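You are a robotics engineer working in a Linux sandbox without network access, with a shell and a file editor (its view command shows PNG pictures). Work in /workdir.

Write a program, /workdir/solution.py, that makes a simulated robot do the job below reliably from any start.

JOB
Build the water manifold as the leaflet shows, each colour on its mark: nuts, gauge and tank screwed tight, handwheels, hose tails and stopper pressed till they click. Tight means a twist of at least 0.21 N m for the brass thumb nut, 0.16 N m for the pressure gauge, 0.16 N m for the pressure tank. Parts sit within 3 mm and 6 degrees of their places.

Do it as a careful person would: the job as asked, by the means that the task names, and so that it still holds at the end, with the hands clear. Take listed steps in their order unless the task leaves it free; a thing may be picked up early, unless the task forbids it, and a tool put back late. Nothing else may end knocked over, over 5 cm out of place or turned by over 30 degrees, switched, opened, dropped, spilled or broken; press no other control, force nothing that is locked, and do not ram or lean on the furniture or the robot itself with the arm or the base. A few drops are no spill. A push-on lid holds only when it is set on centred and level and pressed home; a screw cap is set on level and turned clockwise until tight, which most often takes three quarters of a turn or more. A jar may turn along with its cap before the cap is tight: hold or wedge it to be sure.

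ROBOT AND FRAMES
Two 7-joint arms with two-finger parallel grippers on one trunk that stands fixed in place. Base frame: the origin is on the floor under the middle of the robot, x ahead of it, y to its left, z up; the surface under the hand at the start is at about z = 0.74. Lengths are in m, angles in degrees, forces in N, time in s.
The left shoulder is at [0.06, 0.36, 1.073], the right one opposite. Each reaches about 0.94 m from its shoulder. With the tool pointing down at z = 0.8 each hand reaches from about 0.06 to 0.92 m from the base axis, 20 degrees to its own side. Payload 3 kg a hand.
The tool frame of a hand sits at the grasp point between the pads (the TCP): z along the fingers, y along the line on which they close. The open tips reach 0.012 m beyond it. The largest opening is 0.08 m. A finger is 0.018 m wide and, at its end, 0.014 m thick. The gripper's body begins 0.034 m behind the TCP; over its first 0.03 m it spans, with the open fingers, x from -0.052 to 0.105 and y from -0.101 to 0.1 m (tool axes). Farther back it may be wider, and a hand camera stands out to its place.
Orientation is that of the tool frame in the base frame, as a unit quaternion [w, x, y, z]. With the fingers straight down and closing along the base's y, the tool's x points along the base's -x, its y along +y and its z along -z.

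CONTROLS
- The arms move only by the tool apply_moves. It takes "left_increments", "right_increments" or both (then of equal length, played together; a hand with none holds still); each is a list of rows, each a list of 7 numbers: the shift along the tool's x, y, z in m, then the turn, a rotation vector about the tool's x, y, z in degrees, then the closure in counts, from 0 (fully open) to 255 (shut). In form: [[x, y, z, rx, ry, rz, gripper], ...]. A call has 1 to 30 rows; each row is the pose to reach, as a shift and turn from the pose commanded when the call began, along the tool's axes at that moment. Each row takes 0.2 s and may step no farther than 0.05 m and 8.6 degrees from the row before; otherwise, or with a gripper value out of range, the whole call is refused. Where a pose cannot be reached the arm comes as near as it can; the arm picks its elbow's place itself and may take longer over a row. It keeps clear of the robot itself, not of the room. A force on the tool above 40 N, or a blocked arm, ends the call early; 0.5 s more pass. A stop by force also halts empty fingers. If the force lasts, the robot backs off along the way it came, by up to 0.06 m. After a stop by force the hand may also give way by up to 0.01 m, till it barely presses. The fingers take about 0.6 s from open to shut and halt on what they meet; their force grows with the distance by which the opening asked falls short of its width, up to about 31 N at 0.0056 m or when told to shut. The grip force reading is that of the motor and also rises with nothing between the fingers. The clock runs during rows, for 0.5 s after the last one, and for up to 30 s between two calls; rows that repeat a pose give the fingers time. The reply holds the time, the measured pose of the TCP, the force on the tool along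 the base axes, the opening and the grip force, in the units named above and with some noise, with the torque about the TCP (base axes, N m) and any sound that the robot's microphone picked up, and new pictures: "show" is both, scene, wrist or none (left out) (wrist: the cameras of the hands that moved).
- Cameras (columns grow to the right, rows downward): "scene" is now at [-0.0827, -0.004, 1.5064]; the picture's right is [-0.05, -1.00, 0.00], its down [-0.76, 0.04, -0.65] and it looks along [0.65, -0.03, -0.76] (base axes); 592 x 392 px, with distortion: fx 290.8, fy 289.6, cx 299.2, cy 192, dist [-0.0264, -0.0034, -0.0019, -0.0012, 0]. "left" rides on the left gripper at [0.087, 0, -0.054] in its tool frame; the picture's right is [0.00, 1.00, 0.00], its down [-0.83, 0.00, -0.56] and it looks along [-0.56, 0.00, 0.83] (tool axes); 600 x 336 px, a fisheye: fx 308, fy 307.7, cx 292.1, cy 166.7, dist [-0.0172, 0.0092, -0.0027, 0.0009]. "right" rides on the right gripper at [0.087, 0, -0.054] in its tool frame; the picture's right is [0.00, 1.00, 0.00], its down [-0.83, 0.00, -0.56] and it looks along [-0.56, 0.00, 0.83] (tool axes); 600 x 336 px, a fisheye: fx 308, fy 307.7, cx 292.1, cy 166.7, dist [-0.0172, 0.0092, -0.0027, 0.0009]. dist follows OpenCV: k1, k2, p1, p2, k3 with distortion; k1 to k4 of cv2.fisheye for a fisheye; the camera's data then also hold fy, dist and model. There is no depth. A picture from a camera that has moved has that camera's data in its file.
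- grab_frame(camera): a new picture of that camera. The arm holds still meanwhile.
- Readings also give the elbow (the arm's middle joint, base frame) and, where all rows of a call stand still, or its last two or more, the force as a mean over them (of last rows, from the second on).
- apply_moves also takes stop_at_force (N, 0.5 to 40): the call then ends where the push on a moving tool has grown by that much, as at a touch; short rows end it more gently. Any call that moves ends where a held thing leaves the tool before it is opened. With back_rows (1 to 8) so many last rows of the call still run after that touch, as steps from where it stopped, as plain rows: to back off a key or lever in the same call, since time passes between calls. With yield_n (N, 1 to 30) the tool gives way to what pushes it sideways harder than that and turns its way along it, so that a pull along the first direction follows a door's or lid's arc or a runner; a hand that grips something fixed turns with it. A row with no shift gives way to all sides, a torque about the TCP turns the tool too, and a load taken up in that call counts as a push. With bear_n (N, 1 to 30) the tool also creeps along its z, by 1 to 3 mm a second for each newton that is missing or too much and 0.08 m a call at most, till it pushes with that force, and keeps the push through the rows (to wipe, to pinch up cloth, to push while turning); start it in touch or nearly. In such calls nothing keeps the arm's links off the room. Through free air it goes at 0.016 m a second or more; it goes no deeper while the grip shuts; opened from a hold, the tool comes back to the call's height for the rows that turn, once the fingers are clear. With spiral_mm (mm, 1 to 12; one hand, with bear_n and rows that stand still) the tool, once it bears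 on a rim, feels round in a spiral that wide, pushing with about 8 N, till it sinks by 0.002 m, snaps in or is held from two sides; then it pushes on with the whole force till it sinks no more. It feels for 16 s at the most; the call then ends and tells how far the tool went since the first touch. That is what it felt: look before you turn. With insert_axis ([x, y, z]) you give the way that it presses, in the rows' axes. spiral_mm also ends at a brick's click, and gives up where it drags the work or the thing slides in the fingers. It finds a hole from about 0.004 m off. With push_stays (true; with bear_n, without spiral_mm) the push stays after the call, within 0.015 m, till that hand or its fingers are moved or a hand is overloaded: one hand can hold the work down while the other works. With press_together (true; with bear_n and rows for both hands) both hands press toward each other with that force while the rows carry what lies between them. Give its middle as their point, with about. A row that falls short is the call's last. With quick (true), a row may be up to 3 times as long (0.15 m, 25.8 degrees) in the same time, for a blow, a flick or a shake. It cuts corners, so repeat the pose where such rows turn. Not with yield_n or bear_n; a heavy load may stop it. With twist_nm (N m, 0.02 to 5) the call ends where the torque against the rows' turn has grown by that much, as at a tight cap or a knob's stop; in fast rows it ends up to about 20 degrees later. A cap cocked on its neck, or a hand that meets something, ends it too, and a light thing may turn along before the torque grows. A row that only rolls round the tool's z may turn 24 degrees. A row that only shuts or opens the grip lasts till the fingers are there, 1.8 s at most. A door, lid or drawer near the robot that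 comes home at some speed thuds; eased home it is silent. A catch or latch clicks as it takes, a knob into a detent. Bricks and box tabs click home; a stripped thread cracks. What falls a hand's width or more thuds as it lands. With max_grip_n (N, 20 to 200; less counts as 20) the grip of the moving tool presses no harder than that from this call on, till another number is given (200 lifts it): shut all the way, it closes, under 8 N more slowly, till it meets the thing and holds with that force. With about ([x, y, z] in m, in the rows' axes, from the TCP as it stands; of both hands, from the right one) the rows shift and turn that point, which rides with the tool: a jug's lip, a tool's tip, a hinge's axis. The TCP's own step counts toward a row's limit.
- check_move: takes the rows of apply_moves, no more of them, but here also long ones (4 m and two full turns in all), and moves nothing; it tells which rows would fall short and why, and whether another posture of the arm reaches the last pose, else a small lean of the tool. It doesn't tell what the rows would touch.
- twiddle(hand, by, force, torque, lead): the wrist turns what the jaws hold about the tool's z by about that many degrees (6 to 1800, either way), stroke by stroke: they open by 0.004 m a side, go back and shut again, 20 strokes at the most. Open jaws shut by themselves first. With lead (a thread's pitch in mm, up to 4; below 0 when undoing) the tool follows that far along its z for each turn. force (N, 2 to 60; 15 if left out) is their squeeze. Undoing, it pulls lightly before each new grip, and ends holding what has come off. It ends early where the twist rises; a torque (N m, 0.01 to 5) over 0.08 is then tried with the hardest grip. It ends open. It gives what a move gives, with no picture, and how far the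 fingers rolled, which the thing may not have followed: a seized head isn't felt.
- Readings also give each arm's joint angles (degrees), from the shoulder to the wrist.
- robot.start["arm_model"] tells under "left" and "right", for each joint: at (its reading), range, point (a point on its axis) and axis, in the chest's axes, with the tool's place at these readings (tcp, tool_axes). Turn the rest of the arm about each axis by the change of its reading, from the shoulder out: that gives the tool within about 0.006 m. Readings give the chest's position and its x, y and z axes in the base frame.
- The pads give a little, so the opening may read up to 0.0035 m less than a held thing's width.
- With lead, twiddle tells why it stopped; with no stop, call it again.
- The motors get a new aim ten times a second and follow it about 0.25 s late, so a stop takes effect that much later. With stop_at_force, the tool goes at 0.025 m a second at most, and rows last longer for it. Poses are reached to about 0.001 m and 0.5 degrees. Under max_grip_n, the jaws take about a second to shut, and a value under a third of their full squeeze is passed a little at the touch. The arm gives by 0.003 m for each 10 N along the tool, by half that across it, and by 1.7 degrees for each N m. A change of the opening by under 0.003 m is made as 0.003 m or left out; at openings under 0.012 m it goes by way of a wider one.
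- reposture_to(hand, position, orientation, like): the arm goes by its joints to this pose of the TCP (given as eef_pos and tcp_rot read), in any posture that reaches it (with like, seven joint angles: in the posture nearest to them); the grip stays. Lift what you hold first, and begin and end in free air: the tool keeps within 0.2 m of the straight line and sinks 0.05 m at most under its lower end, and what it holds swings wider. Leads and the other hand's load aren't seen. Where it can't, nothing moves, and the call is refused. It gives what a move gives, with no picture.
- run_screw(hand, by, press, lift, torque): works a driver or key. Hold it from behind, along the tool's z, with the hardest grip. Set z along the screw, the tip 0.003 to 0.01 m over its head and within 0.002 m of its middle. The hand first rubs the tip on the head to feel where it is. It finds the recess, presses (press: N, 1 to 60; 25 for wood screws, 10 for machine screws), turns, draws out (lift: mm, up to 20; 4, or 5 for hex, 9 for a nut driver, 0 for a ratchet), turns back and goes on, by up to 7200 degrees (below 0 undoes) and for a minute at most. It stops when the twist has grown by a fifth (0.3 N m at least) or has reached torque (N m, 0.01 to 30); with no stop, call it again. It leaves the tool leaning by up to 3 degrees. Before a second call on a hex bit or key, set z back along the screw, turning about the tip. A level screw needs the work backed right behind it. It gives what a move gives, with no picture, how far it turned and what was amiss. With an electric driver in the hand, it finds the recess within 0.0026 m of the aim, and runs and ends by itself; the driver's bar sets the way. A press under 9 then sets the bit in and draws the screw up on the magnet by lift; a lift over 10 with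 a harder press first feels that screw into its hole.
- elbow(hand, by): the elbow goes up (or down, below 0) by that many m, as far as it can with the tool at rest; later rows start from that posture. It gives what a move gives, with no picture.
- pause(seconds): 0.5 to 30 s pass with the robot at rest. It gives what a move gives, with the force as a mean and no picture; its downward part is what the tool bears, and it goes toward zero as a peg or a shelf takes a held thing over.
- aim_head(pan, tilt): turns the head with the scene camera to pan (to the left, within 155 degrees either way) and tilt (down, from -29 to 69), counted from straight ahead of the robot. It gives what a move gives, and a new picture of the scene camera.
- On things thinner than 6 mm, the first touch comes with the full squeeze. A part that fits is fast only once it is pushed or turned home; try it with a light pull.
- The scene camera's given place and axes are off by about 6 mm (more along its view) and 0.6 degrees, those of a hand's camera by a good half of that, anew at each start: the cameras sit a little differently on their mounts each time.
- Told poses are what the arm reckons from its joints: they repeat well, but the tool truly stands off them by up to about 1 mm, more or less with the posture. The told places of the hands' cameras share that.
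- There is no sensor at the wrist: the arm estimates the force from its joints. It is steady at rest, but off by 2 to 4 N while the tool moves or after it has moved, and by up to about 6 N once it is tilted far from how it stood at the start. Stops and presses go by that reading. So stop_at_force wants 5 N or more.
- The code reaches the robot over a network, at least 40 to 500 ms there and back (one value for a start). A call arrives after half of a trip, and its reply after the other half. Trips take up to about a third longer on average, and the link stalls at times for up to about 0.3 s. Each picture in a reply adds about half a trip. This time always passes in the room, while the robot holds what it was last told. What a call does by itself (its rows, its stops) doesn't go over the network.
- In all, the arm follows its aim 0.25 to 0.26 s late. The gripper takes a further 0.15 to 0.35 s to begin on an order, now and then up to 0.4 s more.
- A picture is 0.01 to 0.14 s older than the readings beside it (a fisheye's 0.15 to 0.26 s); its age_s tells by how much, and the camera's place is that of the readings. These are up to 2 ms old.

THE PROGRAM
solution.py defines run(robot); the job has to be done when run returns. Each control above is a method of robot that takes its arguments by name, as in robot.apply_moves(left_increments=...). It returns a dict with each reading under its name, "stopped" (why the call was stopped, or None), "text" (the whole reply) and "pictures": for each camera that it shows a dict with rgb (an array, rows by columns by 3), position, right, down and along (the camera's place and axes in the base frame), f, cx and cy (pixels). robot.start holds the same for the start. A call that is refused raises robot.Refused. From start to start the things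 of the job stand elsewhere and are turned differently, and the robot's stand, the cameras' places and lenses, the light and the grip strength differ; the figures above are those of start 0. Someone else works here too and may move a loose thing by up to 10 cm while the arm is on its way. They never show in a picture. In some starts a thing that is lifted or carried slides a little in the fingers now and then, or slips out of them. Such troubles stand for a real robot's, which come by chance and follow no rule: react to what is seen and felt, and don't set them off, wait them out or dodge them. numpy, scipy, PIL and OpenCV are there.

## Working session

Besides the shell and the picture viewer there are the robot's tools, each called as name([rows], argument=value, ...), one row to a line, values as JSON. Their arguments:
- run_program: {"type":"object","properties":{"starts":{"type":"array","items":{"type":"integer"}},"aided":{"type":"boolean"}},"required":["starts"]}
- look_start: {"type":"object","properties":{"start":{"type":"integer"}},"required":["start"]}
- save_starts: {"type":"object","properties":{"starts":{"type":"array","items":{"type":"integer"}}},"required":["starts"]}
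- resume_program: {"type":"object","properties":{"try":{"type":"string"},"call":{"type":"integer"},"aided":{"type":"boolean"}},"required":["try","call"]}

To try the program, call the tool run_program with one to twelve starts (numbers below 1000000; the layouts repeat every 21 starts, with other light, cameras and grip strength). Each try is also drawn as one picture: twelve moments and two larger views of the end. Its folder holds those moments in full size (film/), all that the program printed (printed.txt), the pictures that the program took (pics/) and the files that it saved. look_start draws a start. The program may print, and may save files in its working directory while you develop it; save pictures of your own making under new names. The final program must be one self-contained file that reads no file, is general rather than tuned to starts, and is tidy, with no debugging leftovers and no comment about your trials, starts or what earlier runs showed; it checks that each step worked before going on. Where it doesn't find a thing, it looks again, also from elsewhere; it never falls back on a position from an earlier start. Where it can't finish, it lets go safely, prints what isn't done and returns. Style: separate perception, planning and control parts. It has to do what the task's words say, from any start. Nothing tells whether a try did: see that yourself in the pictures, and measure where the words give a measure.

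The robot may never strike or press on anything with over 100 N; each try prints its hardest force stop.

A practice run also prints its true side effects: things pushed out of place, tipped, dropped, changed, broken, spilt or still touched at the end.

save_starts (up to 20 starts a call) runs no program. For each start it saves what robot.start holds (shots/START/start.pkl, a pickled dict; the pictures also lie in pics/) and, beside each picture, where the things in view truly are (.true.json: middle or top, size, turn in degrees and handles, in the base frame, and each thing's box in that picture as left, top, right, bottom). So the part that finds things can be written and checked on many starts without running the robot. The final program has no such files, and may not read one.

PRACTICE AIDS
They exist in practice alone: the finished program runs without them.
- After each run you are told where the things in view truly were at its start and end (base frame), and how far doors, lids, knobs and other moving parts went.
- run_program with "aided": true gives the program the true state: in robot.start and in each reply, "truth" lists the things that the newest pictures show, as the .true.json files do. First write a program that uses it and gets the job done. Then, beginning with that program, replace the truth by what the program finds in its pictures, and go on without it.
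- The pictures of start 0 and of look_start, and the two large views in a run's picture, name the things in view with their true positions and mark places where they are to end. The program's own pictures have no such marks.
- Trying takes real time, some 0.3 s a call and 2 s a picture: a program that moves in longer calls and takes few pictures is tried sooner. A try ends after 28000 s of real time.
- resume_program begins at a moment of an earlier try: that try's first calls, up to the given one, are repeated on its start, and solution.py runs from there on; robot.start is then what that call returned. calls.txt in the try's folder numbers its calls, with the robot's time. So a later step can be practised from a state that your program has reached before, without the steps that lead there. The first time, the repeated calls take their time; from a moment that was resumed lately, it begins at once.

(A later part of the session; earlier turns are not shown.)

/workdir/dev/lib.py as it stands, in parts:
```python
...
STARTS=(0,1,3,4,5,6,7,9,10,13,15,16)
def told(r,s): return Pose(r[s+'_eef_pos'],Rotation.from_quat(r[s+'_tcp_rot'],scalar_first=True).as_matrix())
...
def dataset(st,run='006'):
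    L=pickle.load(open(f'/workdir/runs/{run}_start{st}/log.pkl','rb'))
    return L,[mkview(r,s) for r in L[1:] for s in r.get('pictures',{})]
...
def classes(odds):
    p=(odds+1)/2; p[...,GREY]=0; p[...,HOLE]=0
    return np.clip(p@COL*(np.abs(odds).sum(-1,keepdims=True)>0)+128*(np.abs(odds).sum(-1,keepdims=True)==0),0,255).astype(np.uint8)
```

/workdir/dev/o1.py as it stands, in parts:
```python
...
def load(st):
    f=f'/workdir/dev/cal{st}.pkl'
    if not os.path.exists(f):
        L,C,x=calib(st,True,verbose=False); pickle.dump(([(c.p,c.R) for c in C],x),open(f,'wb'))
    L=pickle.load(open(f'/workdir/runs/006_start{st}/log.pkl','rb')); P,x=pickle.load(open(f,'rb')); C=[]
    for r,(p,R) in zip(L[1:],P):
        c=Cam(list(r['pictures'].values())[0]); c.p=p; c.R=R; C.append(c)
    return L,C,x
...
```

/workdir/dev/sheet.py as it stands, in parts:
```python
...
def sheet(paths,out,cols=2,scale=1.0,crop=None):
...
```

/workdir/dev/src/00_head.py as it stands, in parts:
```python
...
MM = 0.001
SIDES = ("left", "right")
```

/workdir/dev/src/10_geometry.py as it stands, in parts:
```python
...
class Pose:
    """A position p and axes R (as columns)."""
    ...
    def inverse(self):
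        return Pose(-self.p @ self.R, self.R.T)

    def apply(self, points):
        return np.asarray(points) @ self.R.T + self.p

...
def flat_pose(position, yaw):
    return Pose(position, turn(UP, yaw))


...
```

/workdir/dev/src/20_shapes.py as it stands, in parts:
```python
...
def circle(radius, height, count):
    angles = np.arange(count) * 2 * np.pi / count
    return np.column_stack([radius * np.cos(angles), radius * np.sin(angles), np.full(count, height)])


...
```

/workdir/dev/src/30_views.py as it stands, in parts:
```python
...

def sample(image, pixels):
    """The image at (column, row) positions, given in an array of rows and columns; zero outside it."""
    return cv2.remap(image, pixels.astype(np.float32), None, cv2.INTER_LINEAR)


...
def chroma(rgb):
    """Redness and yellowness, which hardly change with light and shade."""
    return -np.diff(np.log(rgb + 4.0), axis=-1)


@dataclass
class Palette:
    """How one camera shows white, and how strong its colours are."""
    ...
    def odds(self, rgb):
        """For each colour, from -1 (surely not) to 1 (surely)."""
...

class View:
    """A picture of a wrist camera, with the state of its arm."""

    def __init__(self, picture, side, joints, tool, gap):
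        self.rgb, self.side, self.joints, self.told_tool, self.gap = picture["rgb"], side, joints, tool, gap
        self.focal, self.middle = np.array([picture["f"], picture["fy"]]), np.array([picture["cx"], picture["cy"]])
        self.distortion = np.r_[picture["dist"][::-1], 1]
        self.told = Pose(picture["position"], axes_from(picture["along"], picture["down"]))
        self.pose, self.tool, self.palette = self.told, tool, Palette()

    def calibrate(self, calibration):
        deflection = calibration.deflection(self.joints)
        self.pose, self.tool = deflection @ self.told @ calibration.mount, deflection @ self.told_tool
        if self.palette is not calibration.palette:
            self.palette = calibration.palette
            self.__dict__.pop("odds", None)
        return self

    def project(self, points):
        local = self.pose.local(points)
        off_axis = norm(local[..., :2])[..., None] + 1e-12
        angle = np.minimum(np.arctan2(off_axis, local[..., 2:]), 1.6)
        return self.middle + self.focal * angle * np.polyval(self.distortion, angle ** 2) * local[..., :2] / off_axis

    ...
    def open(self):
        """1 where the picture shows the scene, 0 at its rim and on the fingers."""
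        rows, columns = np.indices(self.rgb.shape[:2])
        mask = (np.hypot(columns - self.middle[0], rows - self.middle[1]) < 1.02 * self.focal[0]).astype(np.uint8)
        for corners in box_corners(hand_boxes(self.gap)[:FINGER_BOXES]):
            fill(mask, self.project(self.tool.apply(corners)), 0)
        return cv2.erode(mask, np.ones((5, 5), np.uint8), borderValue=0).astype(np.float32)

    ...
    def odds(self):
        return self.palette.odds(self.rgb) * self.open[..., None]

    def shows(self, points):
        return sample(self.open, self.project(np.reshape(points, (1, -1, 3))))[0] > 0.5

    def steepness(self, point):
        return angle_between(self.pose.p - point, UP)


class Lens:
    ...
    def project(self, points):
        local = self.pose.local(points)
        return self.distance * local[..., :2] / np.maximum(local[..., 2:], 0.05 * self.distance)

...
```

View /workdir/start0/pics/000_scene.png

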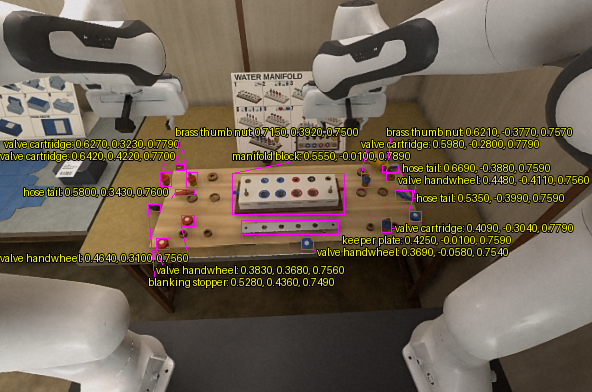

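```bash
cd /workdir && cat dev/t_col.py sheet.py && cat dev/e2.py | head -120 && ls runs/006_start0 runs/011_start0
```

```text
exec(open('/workdir/dev/lib.py').read())
np.set_printoptions(precision=2,suppress=True,linewidth=200)
for st in STARTS:
    L,V=dataset(st); P,x=pickle.load(open(f'/workdir/dev/cal{st}.pkl','rb'))
    for v,(p,R) in zip(V,P): v.pose=Pose(p,R)
    B=flat_pose(x[12:15],np.degrees(x[15])); t=[t for t in L[0]['truth'] if 'plate' in t['name']][0]; Q=flat_pose([*t['centre'][:2],0.749],t['yaw'])
    for side in SIDES:
        def col(pts):
            c=np.vstack([sample(v.rgb,v.project(pts[None]))[0][v.shows(pts)] for v in V if v.side==side and v.steepness(pts.mean(0))<50]); return c.astype(float)
        w=col(B.apply([[x*MM,0.003,0] for x in range(-140,141,10)])); W=np.median(w,0)
        ring=lambda xs: B.apply(np.vstack([circle(0.0148,0,16)+[x*MM,-0.03,0] for x in xs]))
        ch=lambda c: np.median(chroma(c),0)-chroma(W)
        r,b=ch(col(ring((26,78)))),ch(col(ring((-26,-78))))
        sg=-1 if side=='left' else 1
        wd=col(Q.apply([[sg*x*MM,y*MM,0] for x in range(190,400,10) for y in range(-30,260,10)])); bn=col(Q.apply([[sg*x*MM,y*MM,-0.009] for x in range(440,560,10) for y in range(-30,300,10)]))
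        sd=lambda c: np.percentile(chroma(c),84,axis=0)-np.median(chroma(c),0)
        print(st,side[0],W,'red',r,'blue',b,'wood',ch(wd),sd(wd),'bench',ch(bn),sd(bn),'L',(np.median(wd.sum(1))/W.sum()).round(2),(np.median(bn.sum(1))/W.sum()).round(2))
import sys,cv2,numpy as np
def sheet(paths,out,cols=2,scale=1.0,crop=None):
    ims=[]
    for p in paths:
        im=cv2.imread(p) if isinstance(p,str) else p
        if crop: im=im[crop[1]:crop[3],crop[0]:crop[2]]
        im=cv2.resize(im,None,fx=scale,fy=scale,interpolation=cv2.INTER_CUBIC)
        ims.append(im)
    h=max(i.shape[0] for i in ims); w=max(i.shape[1] for i in ims)
    rows=(len(ims)+cols-1)//cols
    S=np.zeros((rows*h,cols*w,3),np.uint8)
    for k,i in enumerate(ims):
        S[k//cols*h:k//cols*h+i.shape[0],k%cols*w:k%cols*w+i.shape[1]]=i
    cv2.imwrite(out,S)
if __name__=='__main__':
    out=sys.argv[1]; cols=int(sys.argv[2]); sc=float(sys.argv[3])
    crop=None; a=sys.argv[4:]
    if a[0].count(',')==3: crop=list(map(int,a[0].split(','))); a=a[1:]
    sheet(a,out,cols,sc,crop)

import pickle,time
T0=time.time()
LOG=[]
def say(*a):
    with open('log.txt','a') as f: print(*a,file=f)
SKIP=('left_','right_','time_s','chest','head pan','left joints allow','right joints allow','stops so far')
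class X:
    def __init__(s,robot):
        s.robot=robot; s.r=robot.start; s.grip={k:0 for k in SIDES}
        chest=Pose(s.r['chest position'],np.transpose(s.r['chest axes']))
        s.ch={k:Chain(s.r['arm_model'][k],chest) for k in SIDES}
    def pose(s,k): return Pose(s.r[k+'_eef_pos'],Rotation.from_quat(s.r[k+'_tcp_rot'],scalar_first=True).as_matrix())
    def call(s,name,k,**a):
        r=getattr(s.robot,name)(**a); s.r=r; LOG.append(r)
        ex=[l for l in r['text'].split('\n') if not l.startswith(SKIP) and not l.startswith('{') ]
        if ex or r['stopped'] or set(a)-{'left_increments','right_increments','show'}:
            say(len(LOG),round(time.time()-T0),name,{x:y for x,y in a.items() if 'incr' not in x},'t',r['time_s'],r[k+'_eef_pos'],'spin',round(spin_of(s.pose(k).R)),'gap',r[k+'_finger_gap'],'F',r[k+'_wrist_force'],'T',r[k+'_wrist_torque'],(r['stopped'] or '')[:90],[e[:200] for e in ex if not e.startswith('stopped')])
        return r
    def send(s,k,poses,**o):
        while poses:
            c=s.pose(k); rows=[[*map(float,c.local(p.p)),*map(float,np.degrees(Rotation.from_matrix(c.R.T@p.R).as_rotvec())),s.grip[k]] for p in poses[:30]]
            poses=poses[30:]
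            r=s.call('apply_moves',k,**{k+'_increments':rows},**({} if poses else o))
            if r['stopped']: break
        return r
    def go(s,k,p=None,spin=None,gap=None,hold=0,step=0.045,pointing=-UP,**o):
        c=s.pose(k); g=Pose(c.p if p is None else p,c.R if spin is None else tool_axes(spin,unit(pointing)))
        if gap is not None: s.grip[k]=int(round(255*(1-gap/0.08)))
        q,ok=s.ch[k].solve([g]); assert abs(np.degrees(q[0,6])+45)<160; d=s.ch[k].spin_change(np.radians(s.r[k+'_joint angles']),q[0]); s0=spin_of(c.R)
        n=int(max(1,np.ceil(norm(g.p-c.p)/step),np.ceil(np.hypot(d,1.5*angle_between(c.z,g.z))/8)))
        return s.send(k,[Pose(c.p+(g.p-c.p)*t,tool_axes(s0+d*t,unit(c.z+(g.z-c.z)*t))) for t in np.arange(1,n+1)/n]+[g]*hold,**o)
    def over(s,k,p,spin,z=0.90,**o):
        c=s.pose(k); s.go(k,[*c.p[:2],max(z,c.p[2])]); s.go(k,[p[0],p[1],z],spin,**o); s.go(k,p,spin); return s.go(k,p,spin,hold=1,show='wrist')
    def still(s,k,n=2,**o): return s.send(k,[s.pose(k)]*n,**o)
    def pick(s,k,p,spin,gap):
        s.over(k,np.array(p)+[0,0,0.05],spin,gap=gap); s.go(k,p,spin,step=0.02); s.go(k,p,spin,hold=1,show='wrist')
        s.go(k,gap=0.0,hold=3); say('gripped gap',s.r[k+'_finger_gap'],s.r[k+'_gripper_force'])
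        s.go(k,np.array(p)+[0,0,0.03],step=0.015,hold=2,show='wrist'); say('lifted',s.r[k+'_finger_gap'],s.r[k+'_wrist_force'])
    def park(s,k): s.go(k,s.pose(k).p*[1,1,0]+[0,0,0.98]); s.go(k,[0.38,0.42 if k=='left' else -0.42,1.05],0)
    def truth(s,name,p):
        T=[t for t in s.r.get('truth',[]) if name in t['name'] and norm(np.array(t['centre'])[:2]-np.array(p)[:2])<0.02]; say('   truth',[(t['centre'],t['tilt'],t['yaw'],t['foot_top_z']) for t in T])
def run(robot):
    x=X(robot)
    try: job(x)
    finally: pickle.dump(LOG,open('log.pkl','wb'))

def lower(x,k,dz,f,step=0.002,**o):
    c=x.pose(k); n=int(np.ceil(dz/step))
    return x.send(k,[c.shifted([0,0,-dz*i/n]) for i in range(1,n+1)],stop_at_force=f,**o)
def strip(x,k,t,name):
    for tq in (0.35,0.5,0.7,1.0):
        r=x.call('twiddle',k,hand=k,by=90,force=20,torque=tq,lead=2.0)
        x.grip[k]=int(255*(1-r[k+'_finger_gap']/0.08)); x.truth(name,t)
def screw(x,k,t,tq,name):
    for i in range(6):
        r=x.call('twiddle',k,hand=k,by=540,force=20,torque=tq,lead=2.0)
        x.grip[k]=int(255*(1-r[k+'_finger_gap']/0.08)); x.still(k,show='wrist'); x.truth(name,t)
        if r['stopped']: break
def job(x):
    if x.r['truth'][0]['centre'][0]<0.6:
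        B=flat_pose([0.5565,-0.010,0.799],-90)
        x.park('left'); k='right'; say('== cartridge')
        x.pick(k,[0.598,-0.28,0.749+0.045],90,0.035)
        t=B.apply([-0.026,-0.03,0.045+0.005]); x.over(k,t,90)
        lower(x,k,0.035,8,0.003); x.truth('cartr',t)
        x.go(k,gap=0.03,hold=1); x.go(k,t+[0,0,0.03],90,hold=2,show='wrist'); x.truth('cartr',t)
        say('== plate')
        x.pick(k,[0.425,-0.01,0.764],90,0.055)
        t=B.apply([0,-0.03,0.007+0.042]); x.over(k,t,90); x.truth('plate',t)
        lower(x,k,0.04,8,0.003,show='wrist'); x.truth('plate',t)
        if x.pose(k).p[2]>0.82: x.still(k,bear_n=10,spiral_mm=3,show='wrist'); x.truth('plate',t)
        x.go(k,gap=0.05,hold=1); x.go(k,t+[0,0,0.03],90,hold=2,show='wrist'); x.truth('plate',t)
        say('== nut')
        x.pick(k,[0.621,-0.377,0.749+0.014],0,0.05)
        t=B.apply([0.134,-0.03,0.03+0.014+0.004]); x.over(k,t,0)
        lower(x,k,0.025,6,0.0015,show='wrist'); x.truth('nut',t)
        if x.pose(k).p[2]>0.799+0.043: x.still(k,bear_n=8,spiral_mm=3,show='wrist'); x.truth('nut',t)
        screw(x,k,t,0.3,'nut'); strip(x,k,t,'nut')
        x.go(k,t+[0,0,0.03],hold=2,show='wrist'); x.truth('nut',t)
        say('== wheel')
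        x.pick(k,[0.448,-0.411,0.749+0.0135],90,0.055)
        t=B.apply([-0.026,-0.03,0.037+0.0135+0.004]); x.over(k,t,90)
        lower(x,k,0.02,6,0.0015,show='wrist'); x.truth('wheel',t)
        if x.pose(k).p[2]>0.799+0.0495: x.still(k,bear_n=8,spiral_mm=3,show='wrist'); x.truth('wheel',t)
        for f in (12,22,32): lower(x,k,0.016,f,0.001,show='wrist'); x.truth('wheel',t)
        x.go(k,gap=0.05,hold=2); x.go(k,t+[0,0,0.03],90,hold=2,show='wrist'); x.truth('wheel',t)
    else:
        B=flat_pose([0.622,-0.0855,0.799],83.1)
        x.park('right'); k='left'; say('== gauge')
        x.pick(k,[0.764,0.020,0.74+0.042],0,0.065)
        t=B.apply([-0.134,0.03,0.042+0.004]); x.over(k,t,0)
        lower(x,k,0.02,6,0.0015,show='wrist')
        if x.pose(k).p[2]>0.799+0.041: x.still(k,bear_n=8,spiral_mm=3,show='wrist')
        screw(x,k,t,0.25,'gauge'); x.go(k,t+[0,0,0.04],0,hold=2,show='wrist');x.go(k,t+[0.05,0,0.06],-80,hold=2,show='wrist'); x.go(k,t+[0,0,0.04],0); x.go(k,t-[0,0,0.012],0); strip(x,k,t,'gauge')
        x.go(k,t+[0,0,0.04],hold=2,show='wrist')
runs/006_start0:
calls.txt
film
film.png
log.pkl
pics
printed.txt
solution.py

runs/011_start0:
calls.txt
film
film.png
log.pkl
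log.txt
pics
printed.txt
solution.py
```

```bash
cd /workdir && python3 - <<'E'
exec(open('/workdir/dev/lib.py').read())
L,V=dataset(0)
for t in L[0]['truth']: print(t)
print(len(V),[v.side[0] for v in V])
print(L[1]['truth'][:2])
E
```

```text
{'name': 'manifold block', 'centre': [0.555, -0.01, 0.789], 'size': [0.368, 0.14, 0.08], 'yaw': -90.0, 'tilt': 0, 'foot_top_z': [0.749, 0.829]}
{'name': 'valve cartridge', 'centre': [0.598, -0.28, 0.779], 'size': [0.03, 0.03, 0.061], 'yaw': 15.0, 'tilt': 0, 'foot_top_z': [0.749, 0.81]}
{'name': 'valve cartridge', 'centre': [0.409, -0.304, 0.779], 'size': [0.03, 0.03, 0.061], 'yaw': -122.0, 'tilt': 0, 'foot_top_z': [0.749, 0.81]}
{'name': 'valve cartridge', 'centre': [0.642, 0.422, 0.77], 'size': [0.03, 0.03, 0.061], 'yaw': 54.0, 'tilt': 0, 'foot_top_z': [0.74, 0.801]}
{'name': 'valve cartridge', 'centre': [0.627, 0.323, 0.779], 'size': [0.03, 0.03, 0.061], 'yaw': -98.0, 'tilt': 0, 'foot_top_z': [0.749, 0.81]}
{'name': 'keeper plate', 'centre': [0.425, -0.01, 0.759], 'size': [0.298, 0.032, 0.005], 'yaw': -90.0, 'tilt': 0, 'foot_top_z': [0.757, 0.762]}
{'name': 'valve handwheel', 'centre': [0.369, -0.058, 0.754], 'size': [0.034, 0.034, 0.015], 'yaw': -102.0, 'tilt': 39, 'foot_top_z': [0.735, 0.773]}
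{'name': 'hose tail', 'centre': [0.669, -0.388, 0.759], 'size': [0.021, 0.021, 0.062], 'yaw': 22.0, 'tilt': 89, 'foot_top_z': [0.746, 0.773]}
{'name': 'valve handwheel', 'centre': [0.448, -0.411, 0.756], 'size': [0.034, 0.034, 0.015], 'yaw': 99.0, 'tilt': 0, 'foot_top_z': [0.749, 0.764]}
{'name': 'hose tail', 'centre': [0.535, -0.399, 0.759], 'size': [0.021, 0.021, 0.062], 'yaw': -41.0, 'tilt': 90, 'foot_top_z': [0.747, 0.772]}
{'name': 'valve handwheel', 'centre': [0.464, 0.31, 0.756], 'size': [0.034, 0.034, 0.015], 'yaw': 65.0, 'tilt': 0, 'foot_top_z': [0.749, 0.764]}
{'name': 'hose tail', 'centre': [0.58, 0.343, 0.76], 'size': [0.021, 0.021, 0.062], 'yaw': -170.0, 'tilt': 90, 'foot_top_z': [0.746, 0.773]}
{'name': 'valve handwheel', 'centre': [0.383, 0.368, 0.756], 'size': [0.034, 0.034, 0.015], 'yaw': -165.0, 'tilt': 0, 'foot_top_z': [0.749, 0.764]}
{'name': 'blanking stopper', 'centre': [0.528, 0.436, 0.749], 'size': [0.021, 0.021, 0.038], 'yaw': -6.0, 'tilt': 79, 'foot_top_z': [0.731, 0.767]}
{'name': 'brass thumb nut', 'centre': [0.715, 0.392, 0.75], 'size': [0.029, 0.029, 0.016], 'yaw': 178.0, 'tilt': 14, 'foot_top_z': [0.738, 0.761]}
{'name': 'brass thumb nut', 'centre': [0.621, -0.377, 0.757], 'size': [0.029, 0.029, 0.016], 'yaw': -169.0, 'tilt': 0, 'foot_top_z': [0.749, 0.765]}
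18 ['r', 'r', 'r', 'r', 'r', 'r', 'r', 'r', 'r', 'l', 'l', 'l', 'l', 'l', 'l', 'l', 'l', 'l']
[{'name': 'manifold block', 'centre': [0.555, -0.01, 0.789], 'size': [0.368, 0.14, 0.08], 'yaw': -90.0, 'tilt': 0, 'foot_top_z': [0.749, 0.829]}, {'name': 'valve cartridge', 'centre': [0.598, -0.28, 0.779], 'size': [0.03, 0.03, 0.061], 'yaw': 15.0, 'tilt': 0, 'foot_top_z': [0.749, 0.81]}]
```

```bash
cd /workdir && cat > dev/t_col2.py <<'E'
exec(open('/workdir/dev/lib.py').read())
np.set_printoptions(precision=2,suppress=True,linewidth=200)
import matplotlib
E
python3 -c "import matplotlib; print(matplotlib.__version__)"; cat > dev/t_col2.py <<'E'
exec(open('/workdir/dev/lib.py').read())
np.set_printoptions(precision=2,suppress=True,linewidth=200)
# scatter of chroma per true class, per camera
ims=[]
for st in STARTS:
    L,V=dataset(st); P,x=pickle.load(open(f'/workdir/dev/cal{st}.pkl','rb'))
    for v,(p,R) in zip(V,P): v.pose=Pose(p,R)
    B=flat_pose(x[12:15],np.degrees(x[15])); t=[t for t in L[0]['truth'] if 'plate' in t['name']][0]; Q=flat_pose([*t['centre'][:2],0.749],t['yaw'])
    for side in SIDES:
        def col(pts):
            c=[sample(cv2.GaussianBlur(v.rgb,(0,0),0.7),v.project(pts[None]))[0][v.shows(pts)] for v in V if v.side==side and v.steepness(pts.mean(0))<40]; return np.vstack(c).astype(float) if c else np.zeros((0,3))
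        w=col(B.apply([[x*MM,0.003,0] for x in range(-140,141,10)])); W=np.median(w,0)
        ring=lambda xs: B.apply(np.vstack([circle(0.0148,0,16)+[x*MM,-0.03,0] for x in xs]))
        sg=-1 if side=='left' else 1
        S={}
        S[(0,0,255)]=col(ring((26,78))); S[(255,0,0)]=col(ring((-26,-78)))
        S[(80,130,190)]=col(Q.apply([[sg*x*MM,y*MM,0] for x in range(165,230,10) for y in range(-30,260,10)])); S[(40,160,60)]=col(Q.apply([[sg*x*MM,y*MM,-0.009] for x in range(490,560,10) for y in range(-30,300,10)]))
        g=np.array([[a,b,0] for a in (-1,-.5,0,.5,1) for b in (-1,-.5,0,.5,1)])
        br=[col(np.array(t['centre'])+g*0.006-[0,0,0.018*('cart' in t['name'])]+[0,0,0.006*('nut' in t['name'])]) for t in L[0]['truth'] if 'nut' in t['name'] and t['tilt']<5]
        if br: S[(0,255,255)]=np.vstack(br)
        S[(200,200,200)]=col(Q.apply([[x*MM,y*MM,0.013] for x in range(-140,141,10) for y in (-12,12)]))
        S[(255,0,255)]=col(B.apply([[x*MM,y*MM,-0.038] for x in (-168,168) for y in range(-60,60,5)]))
        im=np.zeros((240,260,3),np.uint8)
        f=lambda c: (int(80+c[0]*110),int(165-c[1]*100))
        for k in (-0.5,0,0.5,1,1.5): cv2.line(im,f((k,-1)),f((k,2)),(50,50,50)); cv2.line(im,f((-1,k)),f((2,k)),(50,50,50))
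        for c,s in S.items():
            for a in chroma(s)-chroma(W):
                u,v=f(a)
                if 0<=u<260 and 0<=v<240: im[v,u]=c
        cv2.putText(im,f'{st}{side[0]}',(0,12),0,0.45,(255,255,255)); ims.append(im)
sheet(ims,'/workdir/v/a.png',6)
E
python3 dev/t_col2.py
```

```text
Traceback (most recent call last):
  File "<string>", line 1, in <module>
    import matplotlib; print(matplotlib.__version__)
    ^^^^^^^^^^^^^^^^^
ModuleNotFoundError: No module named 'matplotlib'
```

View /workdir/v/a.png

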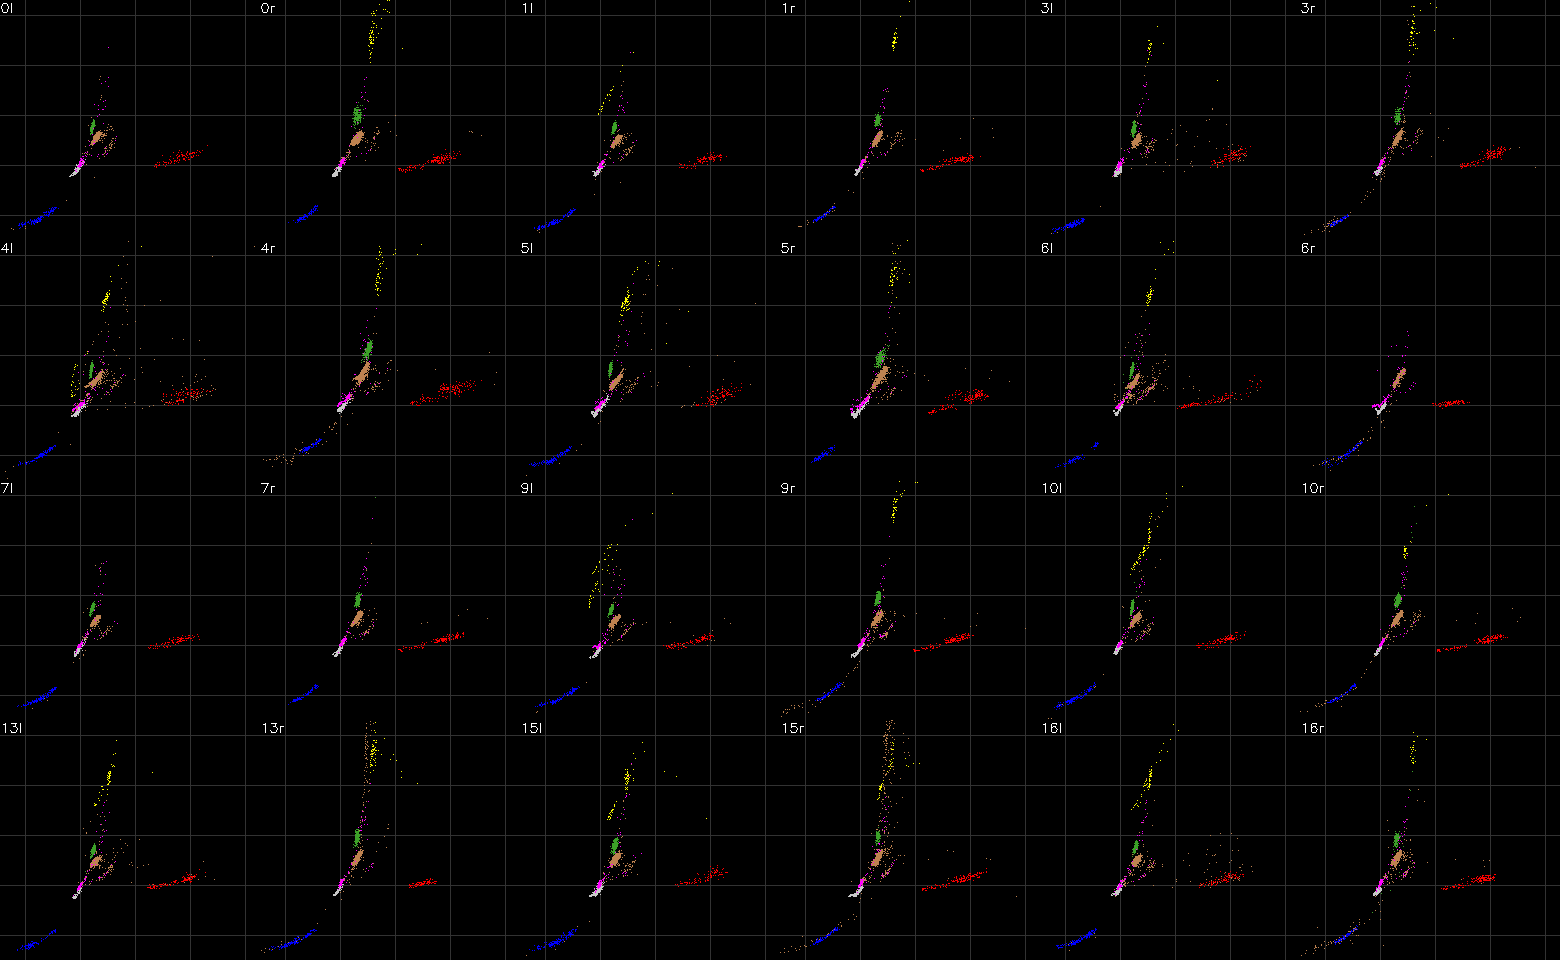

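```bash
cd /workdir && python3 - <<'E'
import re
s=open('dev/src/30_views.py').read()
a=s.index('@dataclass\nclass Palette'); b=s.index('class View:')
s=s[:a]+'''def colour_odds(rgb, white):
    """For each colour, from -1 (surely not) to 1 (surely), given how the camera shows the block's top."""
    smooth = cv2.GaussianBlur(rgb.astype(np.float32), (0, 0), 0.6)
    redness, yellowness = np.moveaxis(chroma(smooth) - chroma(white), -1, 0).astype(np.float32)
    red = expit((redness - 0.48 - 0.2 * np.maximum(yellowness - 0.2, 0)) / 0.04)
    blue = expit((-0.3 - yellowness - 0.5 * redness) / 0.04)
    brass = expit((yellowness - 0.72) / 0.05) * (1 - red)
    grey = expit((0.2 - yellowness - 0.5 * redness) / 0.03) * (1 - blue)
    dark = expit((0.45 - smooth.sum(-1) / np.float32(white.sum())) / 0.04)
    rest = np.clip(1 - red - blue - brass - grey, 0, 1)
    wood = expit((0.14 + 1.3 * redness - yellowness) / 0.025)
    chances = [red, blue, brass, grey * dark, grey * (1 - dark), grey, rest * wood, rest * (1 - wood), 1 - grey]
    return 2 * np.stack(chances, -1) - 1


'''+s[b:]
s=s.replace("self.pose, self.tool, self.palette = self.told, tool, Palette()","self.pose, self.tool, self.white = self.told, tool, USUAL_WHITE")
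s=s.replace("""        if self.palette is not calibration.palette:
            self.palette = calibration.palette
""","""        if self.white is not calibration.white:
            self.white = calibration.white
""")
s=s.replace("self.palette.odds(self.rgb)","colour_odds(self.rgb, self.white)")
s=s.replace("def sample(image","USUAL_WHITE = np.array([200.0, 190, 175])\n\n\ndef sample(image")
open('dev/src/30_views.py','w').write(s)
E
cat >> dev/lib.py <<'E'
def calset(st):
    L,V=dataset(st); P,x=pickle.load(open(f'/workdir/dev/cal{st}.pkl','rb'))
    for v,(p,R) in zip(V,P): v.tool=Pose(p,R)@v.told.inverse()@v.told_tool; v.pose=Pose(p,R)
    B=flat_pose(x[12:15],np.degrees(x[15])); pts=B.apply([[x*MM,0.003,0] for x in range(-140,141,10)])
    for side in SIDES:
        W=np.median(np.vstack([sample(v.rgb,v.project(pts[None]))[0][v.shows(pts)] for v in V if v.side==side and v.steepness(B.p)<50]),0)
        for v in V:
            if v.side==side: v.white=W
    return L,V,B
E
python3 - <<'E'
exec(open('/workdir/dev/lib.py').read())
ims=[]
for st,idx in ((0,(6,)),(4,(15,)),(5,(6,)),(13,(15,))):
    L,V,B=calset(st)
    print(st,V[0].white,V[-1].white, chroma(V[0].white),chroma(V[-1].white))
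    for i in idx: ims+= [V[i].rgb[:,:,::-1].copy(),classes(V[i].odds)]
sheet(ims,'/workdir/v/a.png',2,1.2)
E
```

```text
0 [214. 198. 177.] [196. 177. 155.] [0.07622737 0.10977067] [0.09982034 0.12959283]
4 [248.  244.5 230. ] [222. 200. 177.] [0.01398624 0.06012173] [0.10241501 0.11962296]
5 [249. 230. 205.] [234. 214. 198.] [0.07806837 0.11298686] [0.08777561 0.07622737]
13 [192. 179. 164.] [186. 168. 147.] [0.06862851 0.08552217] [0.0995296  0.13021464]
```

View /workdir/v/a.png

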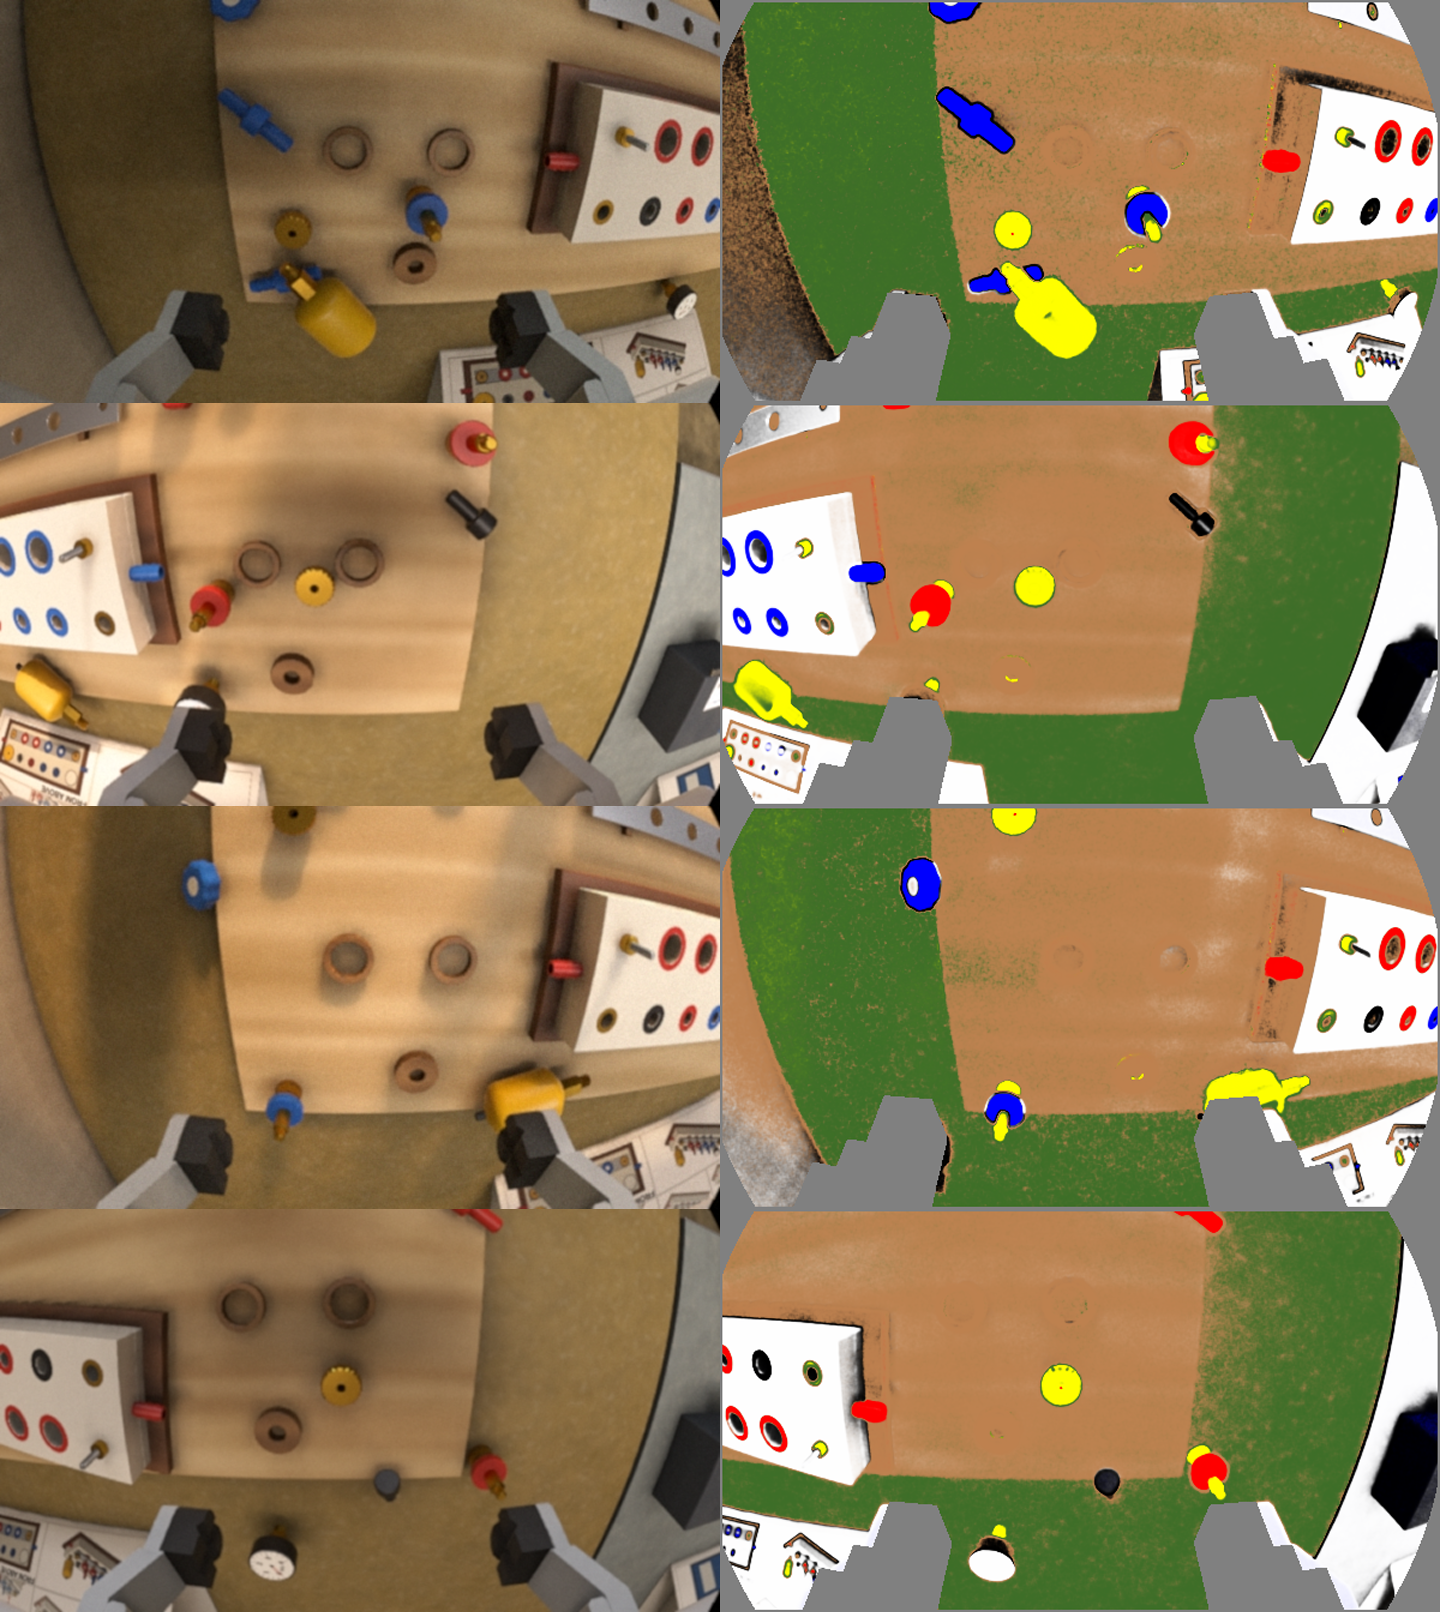

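```bash
cd /workdir && cat dev/ba2.py | head -70; cat dev/x4.py 2>/dev/null | head -60
```

```text
import sys; sys.path.insert(0,'/workdir/dev')
from ba import *
def fk(m,q):
    R=np.eye(3); t=np.zeros(3); ax=[];pt=[]
    for a,p,dq in zip(m['axis'],m['point'],np.array(q)-m['at']):
        a=R@unit(a); p=R@p+t; Q=rot(a,dq); R=Q@R; t=Q@(t-p)+p; ax.append(a); pt.append(p+[0,0,1.073])
    return R@m['tcp']+t+[0,0,1.073],np.array(ax),np.array(pt)
loc=np.array([[x,y,0] for y in (-0.03,0.03) for x in (-0.078,-0.026,0.026,0.078)]); rad=np.array([0.0175]*4+[0.013]*4)
def calib(st,joint=False,run='006',verbose=True):
    L=pickle.load(open(f'runs/{run}_start{st}/log.pkl','rb'))
    S=L[0]; b=[t for t in S['truth'] if 'block' in t['name']][0]
    V=[(list(r['pictures'])[0],list(r['pictures'].values())[0],r) for r in L[1:]]
    J=[fk(S['arm_model'][side],r[side+'_joint angles']) for side,d,r in V]
    x=np.r_[np.zeros(12),b['centre'][0],b['centre'][1],0.799,np.radians(b['yaw']),np.zeros(14)]
    def cam(x,i):
        side,d,r=V[i]; k=0 if side=='right' else 1
        c=corr(d,side,r,x[6*k:6*k+6])
        if joint:
            dq=x[16+7*k:23+7*k]; _,ax,pt=J[i]
            c.p=c.p+(np.cross(ax,c.p-pt)*dq[:,None]).sum(0); c.R=Rot.from_rotvec(dq@ax).as_matrix()@c.R
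        return c
    cen=lambda x: loc@rot([0,0,1],np.degrees(x[15])).T+x[12:15]
    for it in range(4):
        obs=[]
        for vi in range(len(V)):
            c=cam(x,vi)
            for k,C in enumerate(cen(x)):
                if it==0:
                    o=ortho(c,C[0]-0.025,C[0]+0.025,C[1]-0.025,C[1]+0.025,C[2]); g=o.min(2).astype(float); m=(g<0.6*np.percentile(g,85)).astype(np.uint8)
                    n,lab,s,_=cv2.connectedComponentsWithStats(m)
                    if n<2: continue
                    j=1+s[1:,4].argmax()
                    if abs(s[j,2]-2000*rad[k])>5 or abs(s[j,3]-2000*rad[k])>5: continue
                    C=C+[0.025-0.001*(s[j,1]+s[j,3]/2-.5),0.025-0.001*(s[j,0]+s[j,2]/2-.5),0]
                e=ring_edges(c,C,rad[k])
                if e is not None and np.linalg.norm(C-c.p)<0.34: obs.append((vi,k,e))
        def fit(c,C,e,r):
            Q=c.on_z(e,C[2])[:,:2]-C[:2]; n=np.linalg.norm(Q,axis=1); return np.linalg.lstsq(np.c_[Q/n[:,None],np.ones(len(n))],n-r,rcond=None)[0][:2]*1000
        def res(x):
            cs=[cam(x,i) for i in range(len(V))]; Cs=cen(x)
            return np.concatenate([fit(cs[vi],Cs[k],e,rad[k]) for vi,k,e in obs]+[x[:12]*30,x[16:]*100])
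        s=least_squares(res,x,loss='soft_l1',f_scale=0.4,x_scale=1e-3); x=s.x
    if verbose:
        print(st,len(obs),'rms',np.sqrt(np.mean(s.fun[:-26]**2)).round(3),'R',(x[:3]*1000).round(1),np.degrees(x[3:6]).round(2),'L',(x[6:9]*1000).round(1),np.degrees(x[9:12]).round(2),'blk',((x[12:15]-[*b['centre'][:2],0.799])*1000).round(1),(np.degrees(x[15])-b['yaw']).round(1))
        if joint: print('    dq',np.degrees(x[16:]).round(2))
    return L,[cam(x,i) for i in range(len(V))],x
if __name__=='__main__':
    for st in (0,1,3,6):
        calib(st); calib(st,True)
def run(robot):
    t0=time.time()
    a=Arm(robot,'right'); b=Arm(robot,'left')
    LOG.append(robot.start)
    c=np.array(truth(robot,'block')[0]['centre']); c[2]=0.8
    b.go([0.38,0.42,1.08])
    for h,sg in ((a,-1),(b,1)):
        for t,yaw,d,tilt in (((-0.01,0,0),0,0.28,0),((0,sg*0.02,0),-sg*80,0.26,0),((0,sg*0.06,0),sg*80,0.28,10),((0,sg*0.04,0),0,0.22,25)):
            h.see(c+t,yaw,d,tilt,'cal')
        for t,yaw,d,tilt in (((-0.13,sg*0.05,-0.05),0,0.28,25),((-0.10,sg*0.32,-0.05),0,0.28,25),((0.04,sg*0.32,-0.05),0,0.28,10),((0.17,sg*0.32,-0.05),0,0.3,0),((0.18,sg*0.08,-0.05),0,0.3,0)):
            h.see(c+t,yaw,d,tilt,'survey')
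        h.go([0.38,sg*0.40,1.08],down())
    dump()
    print('real',round(time.time()-t0))
```

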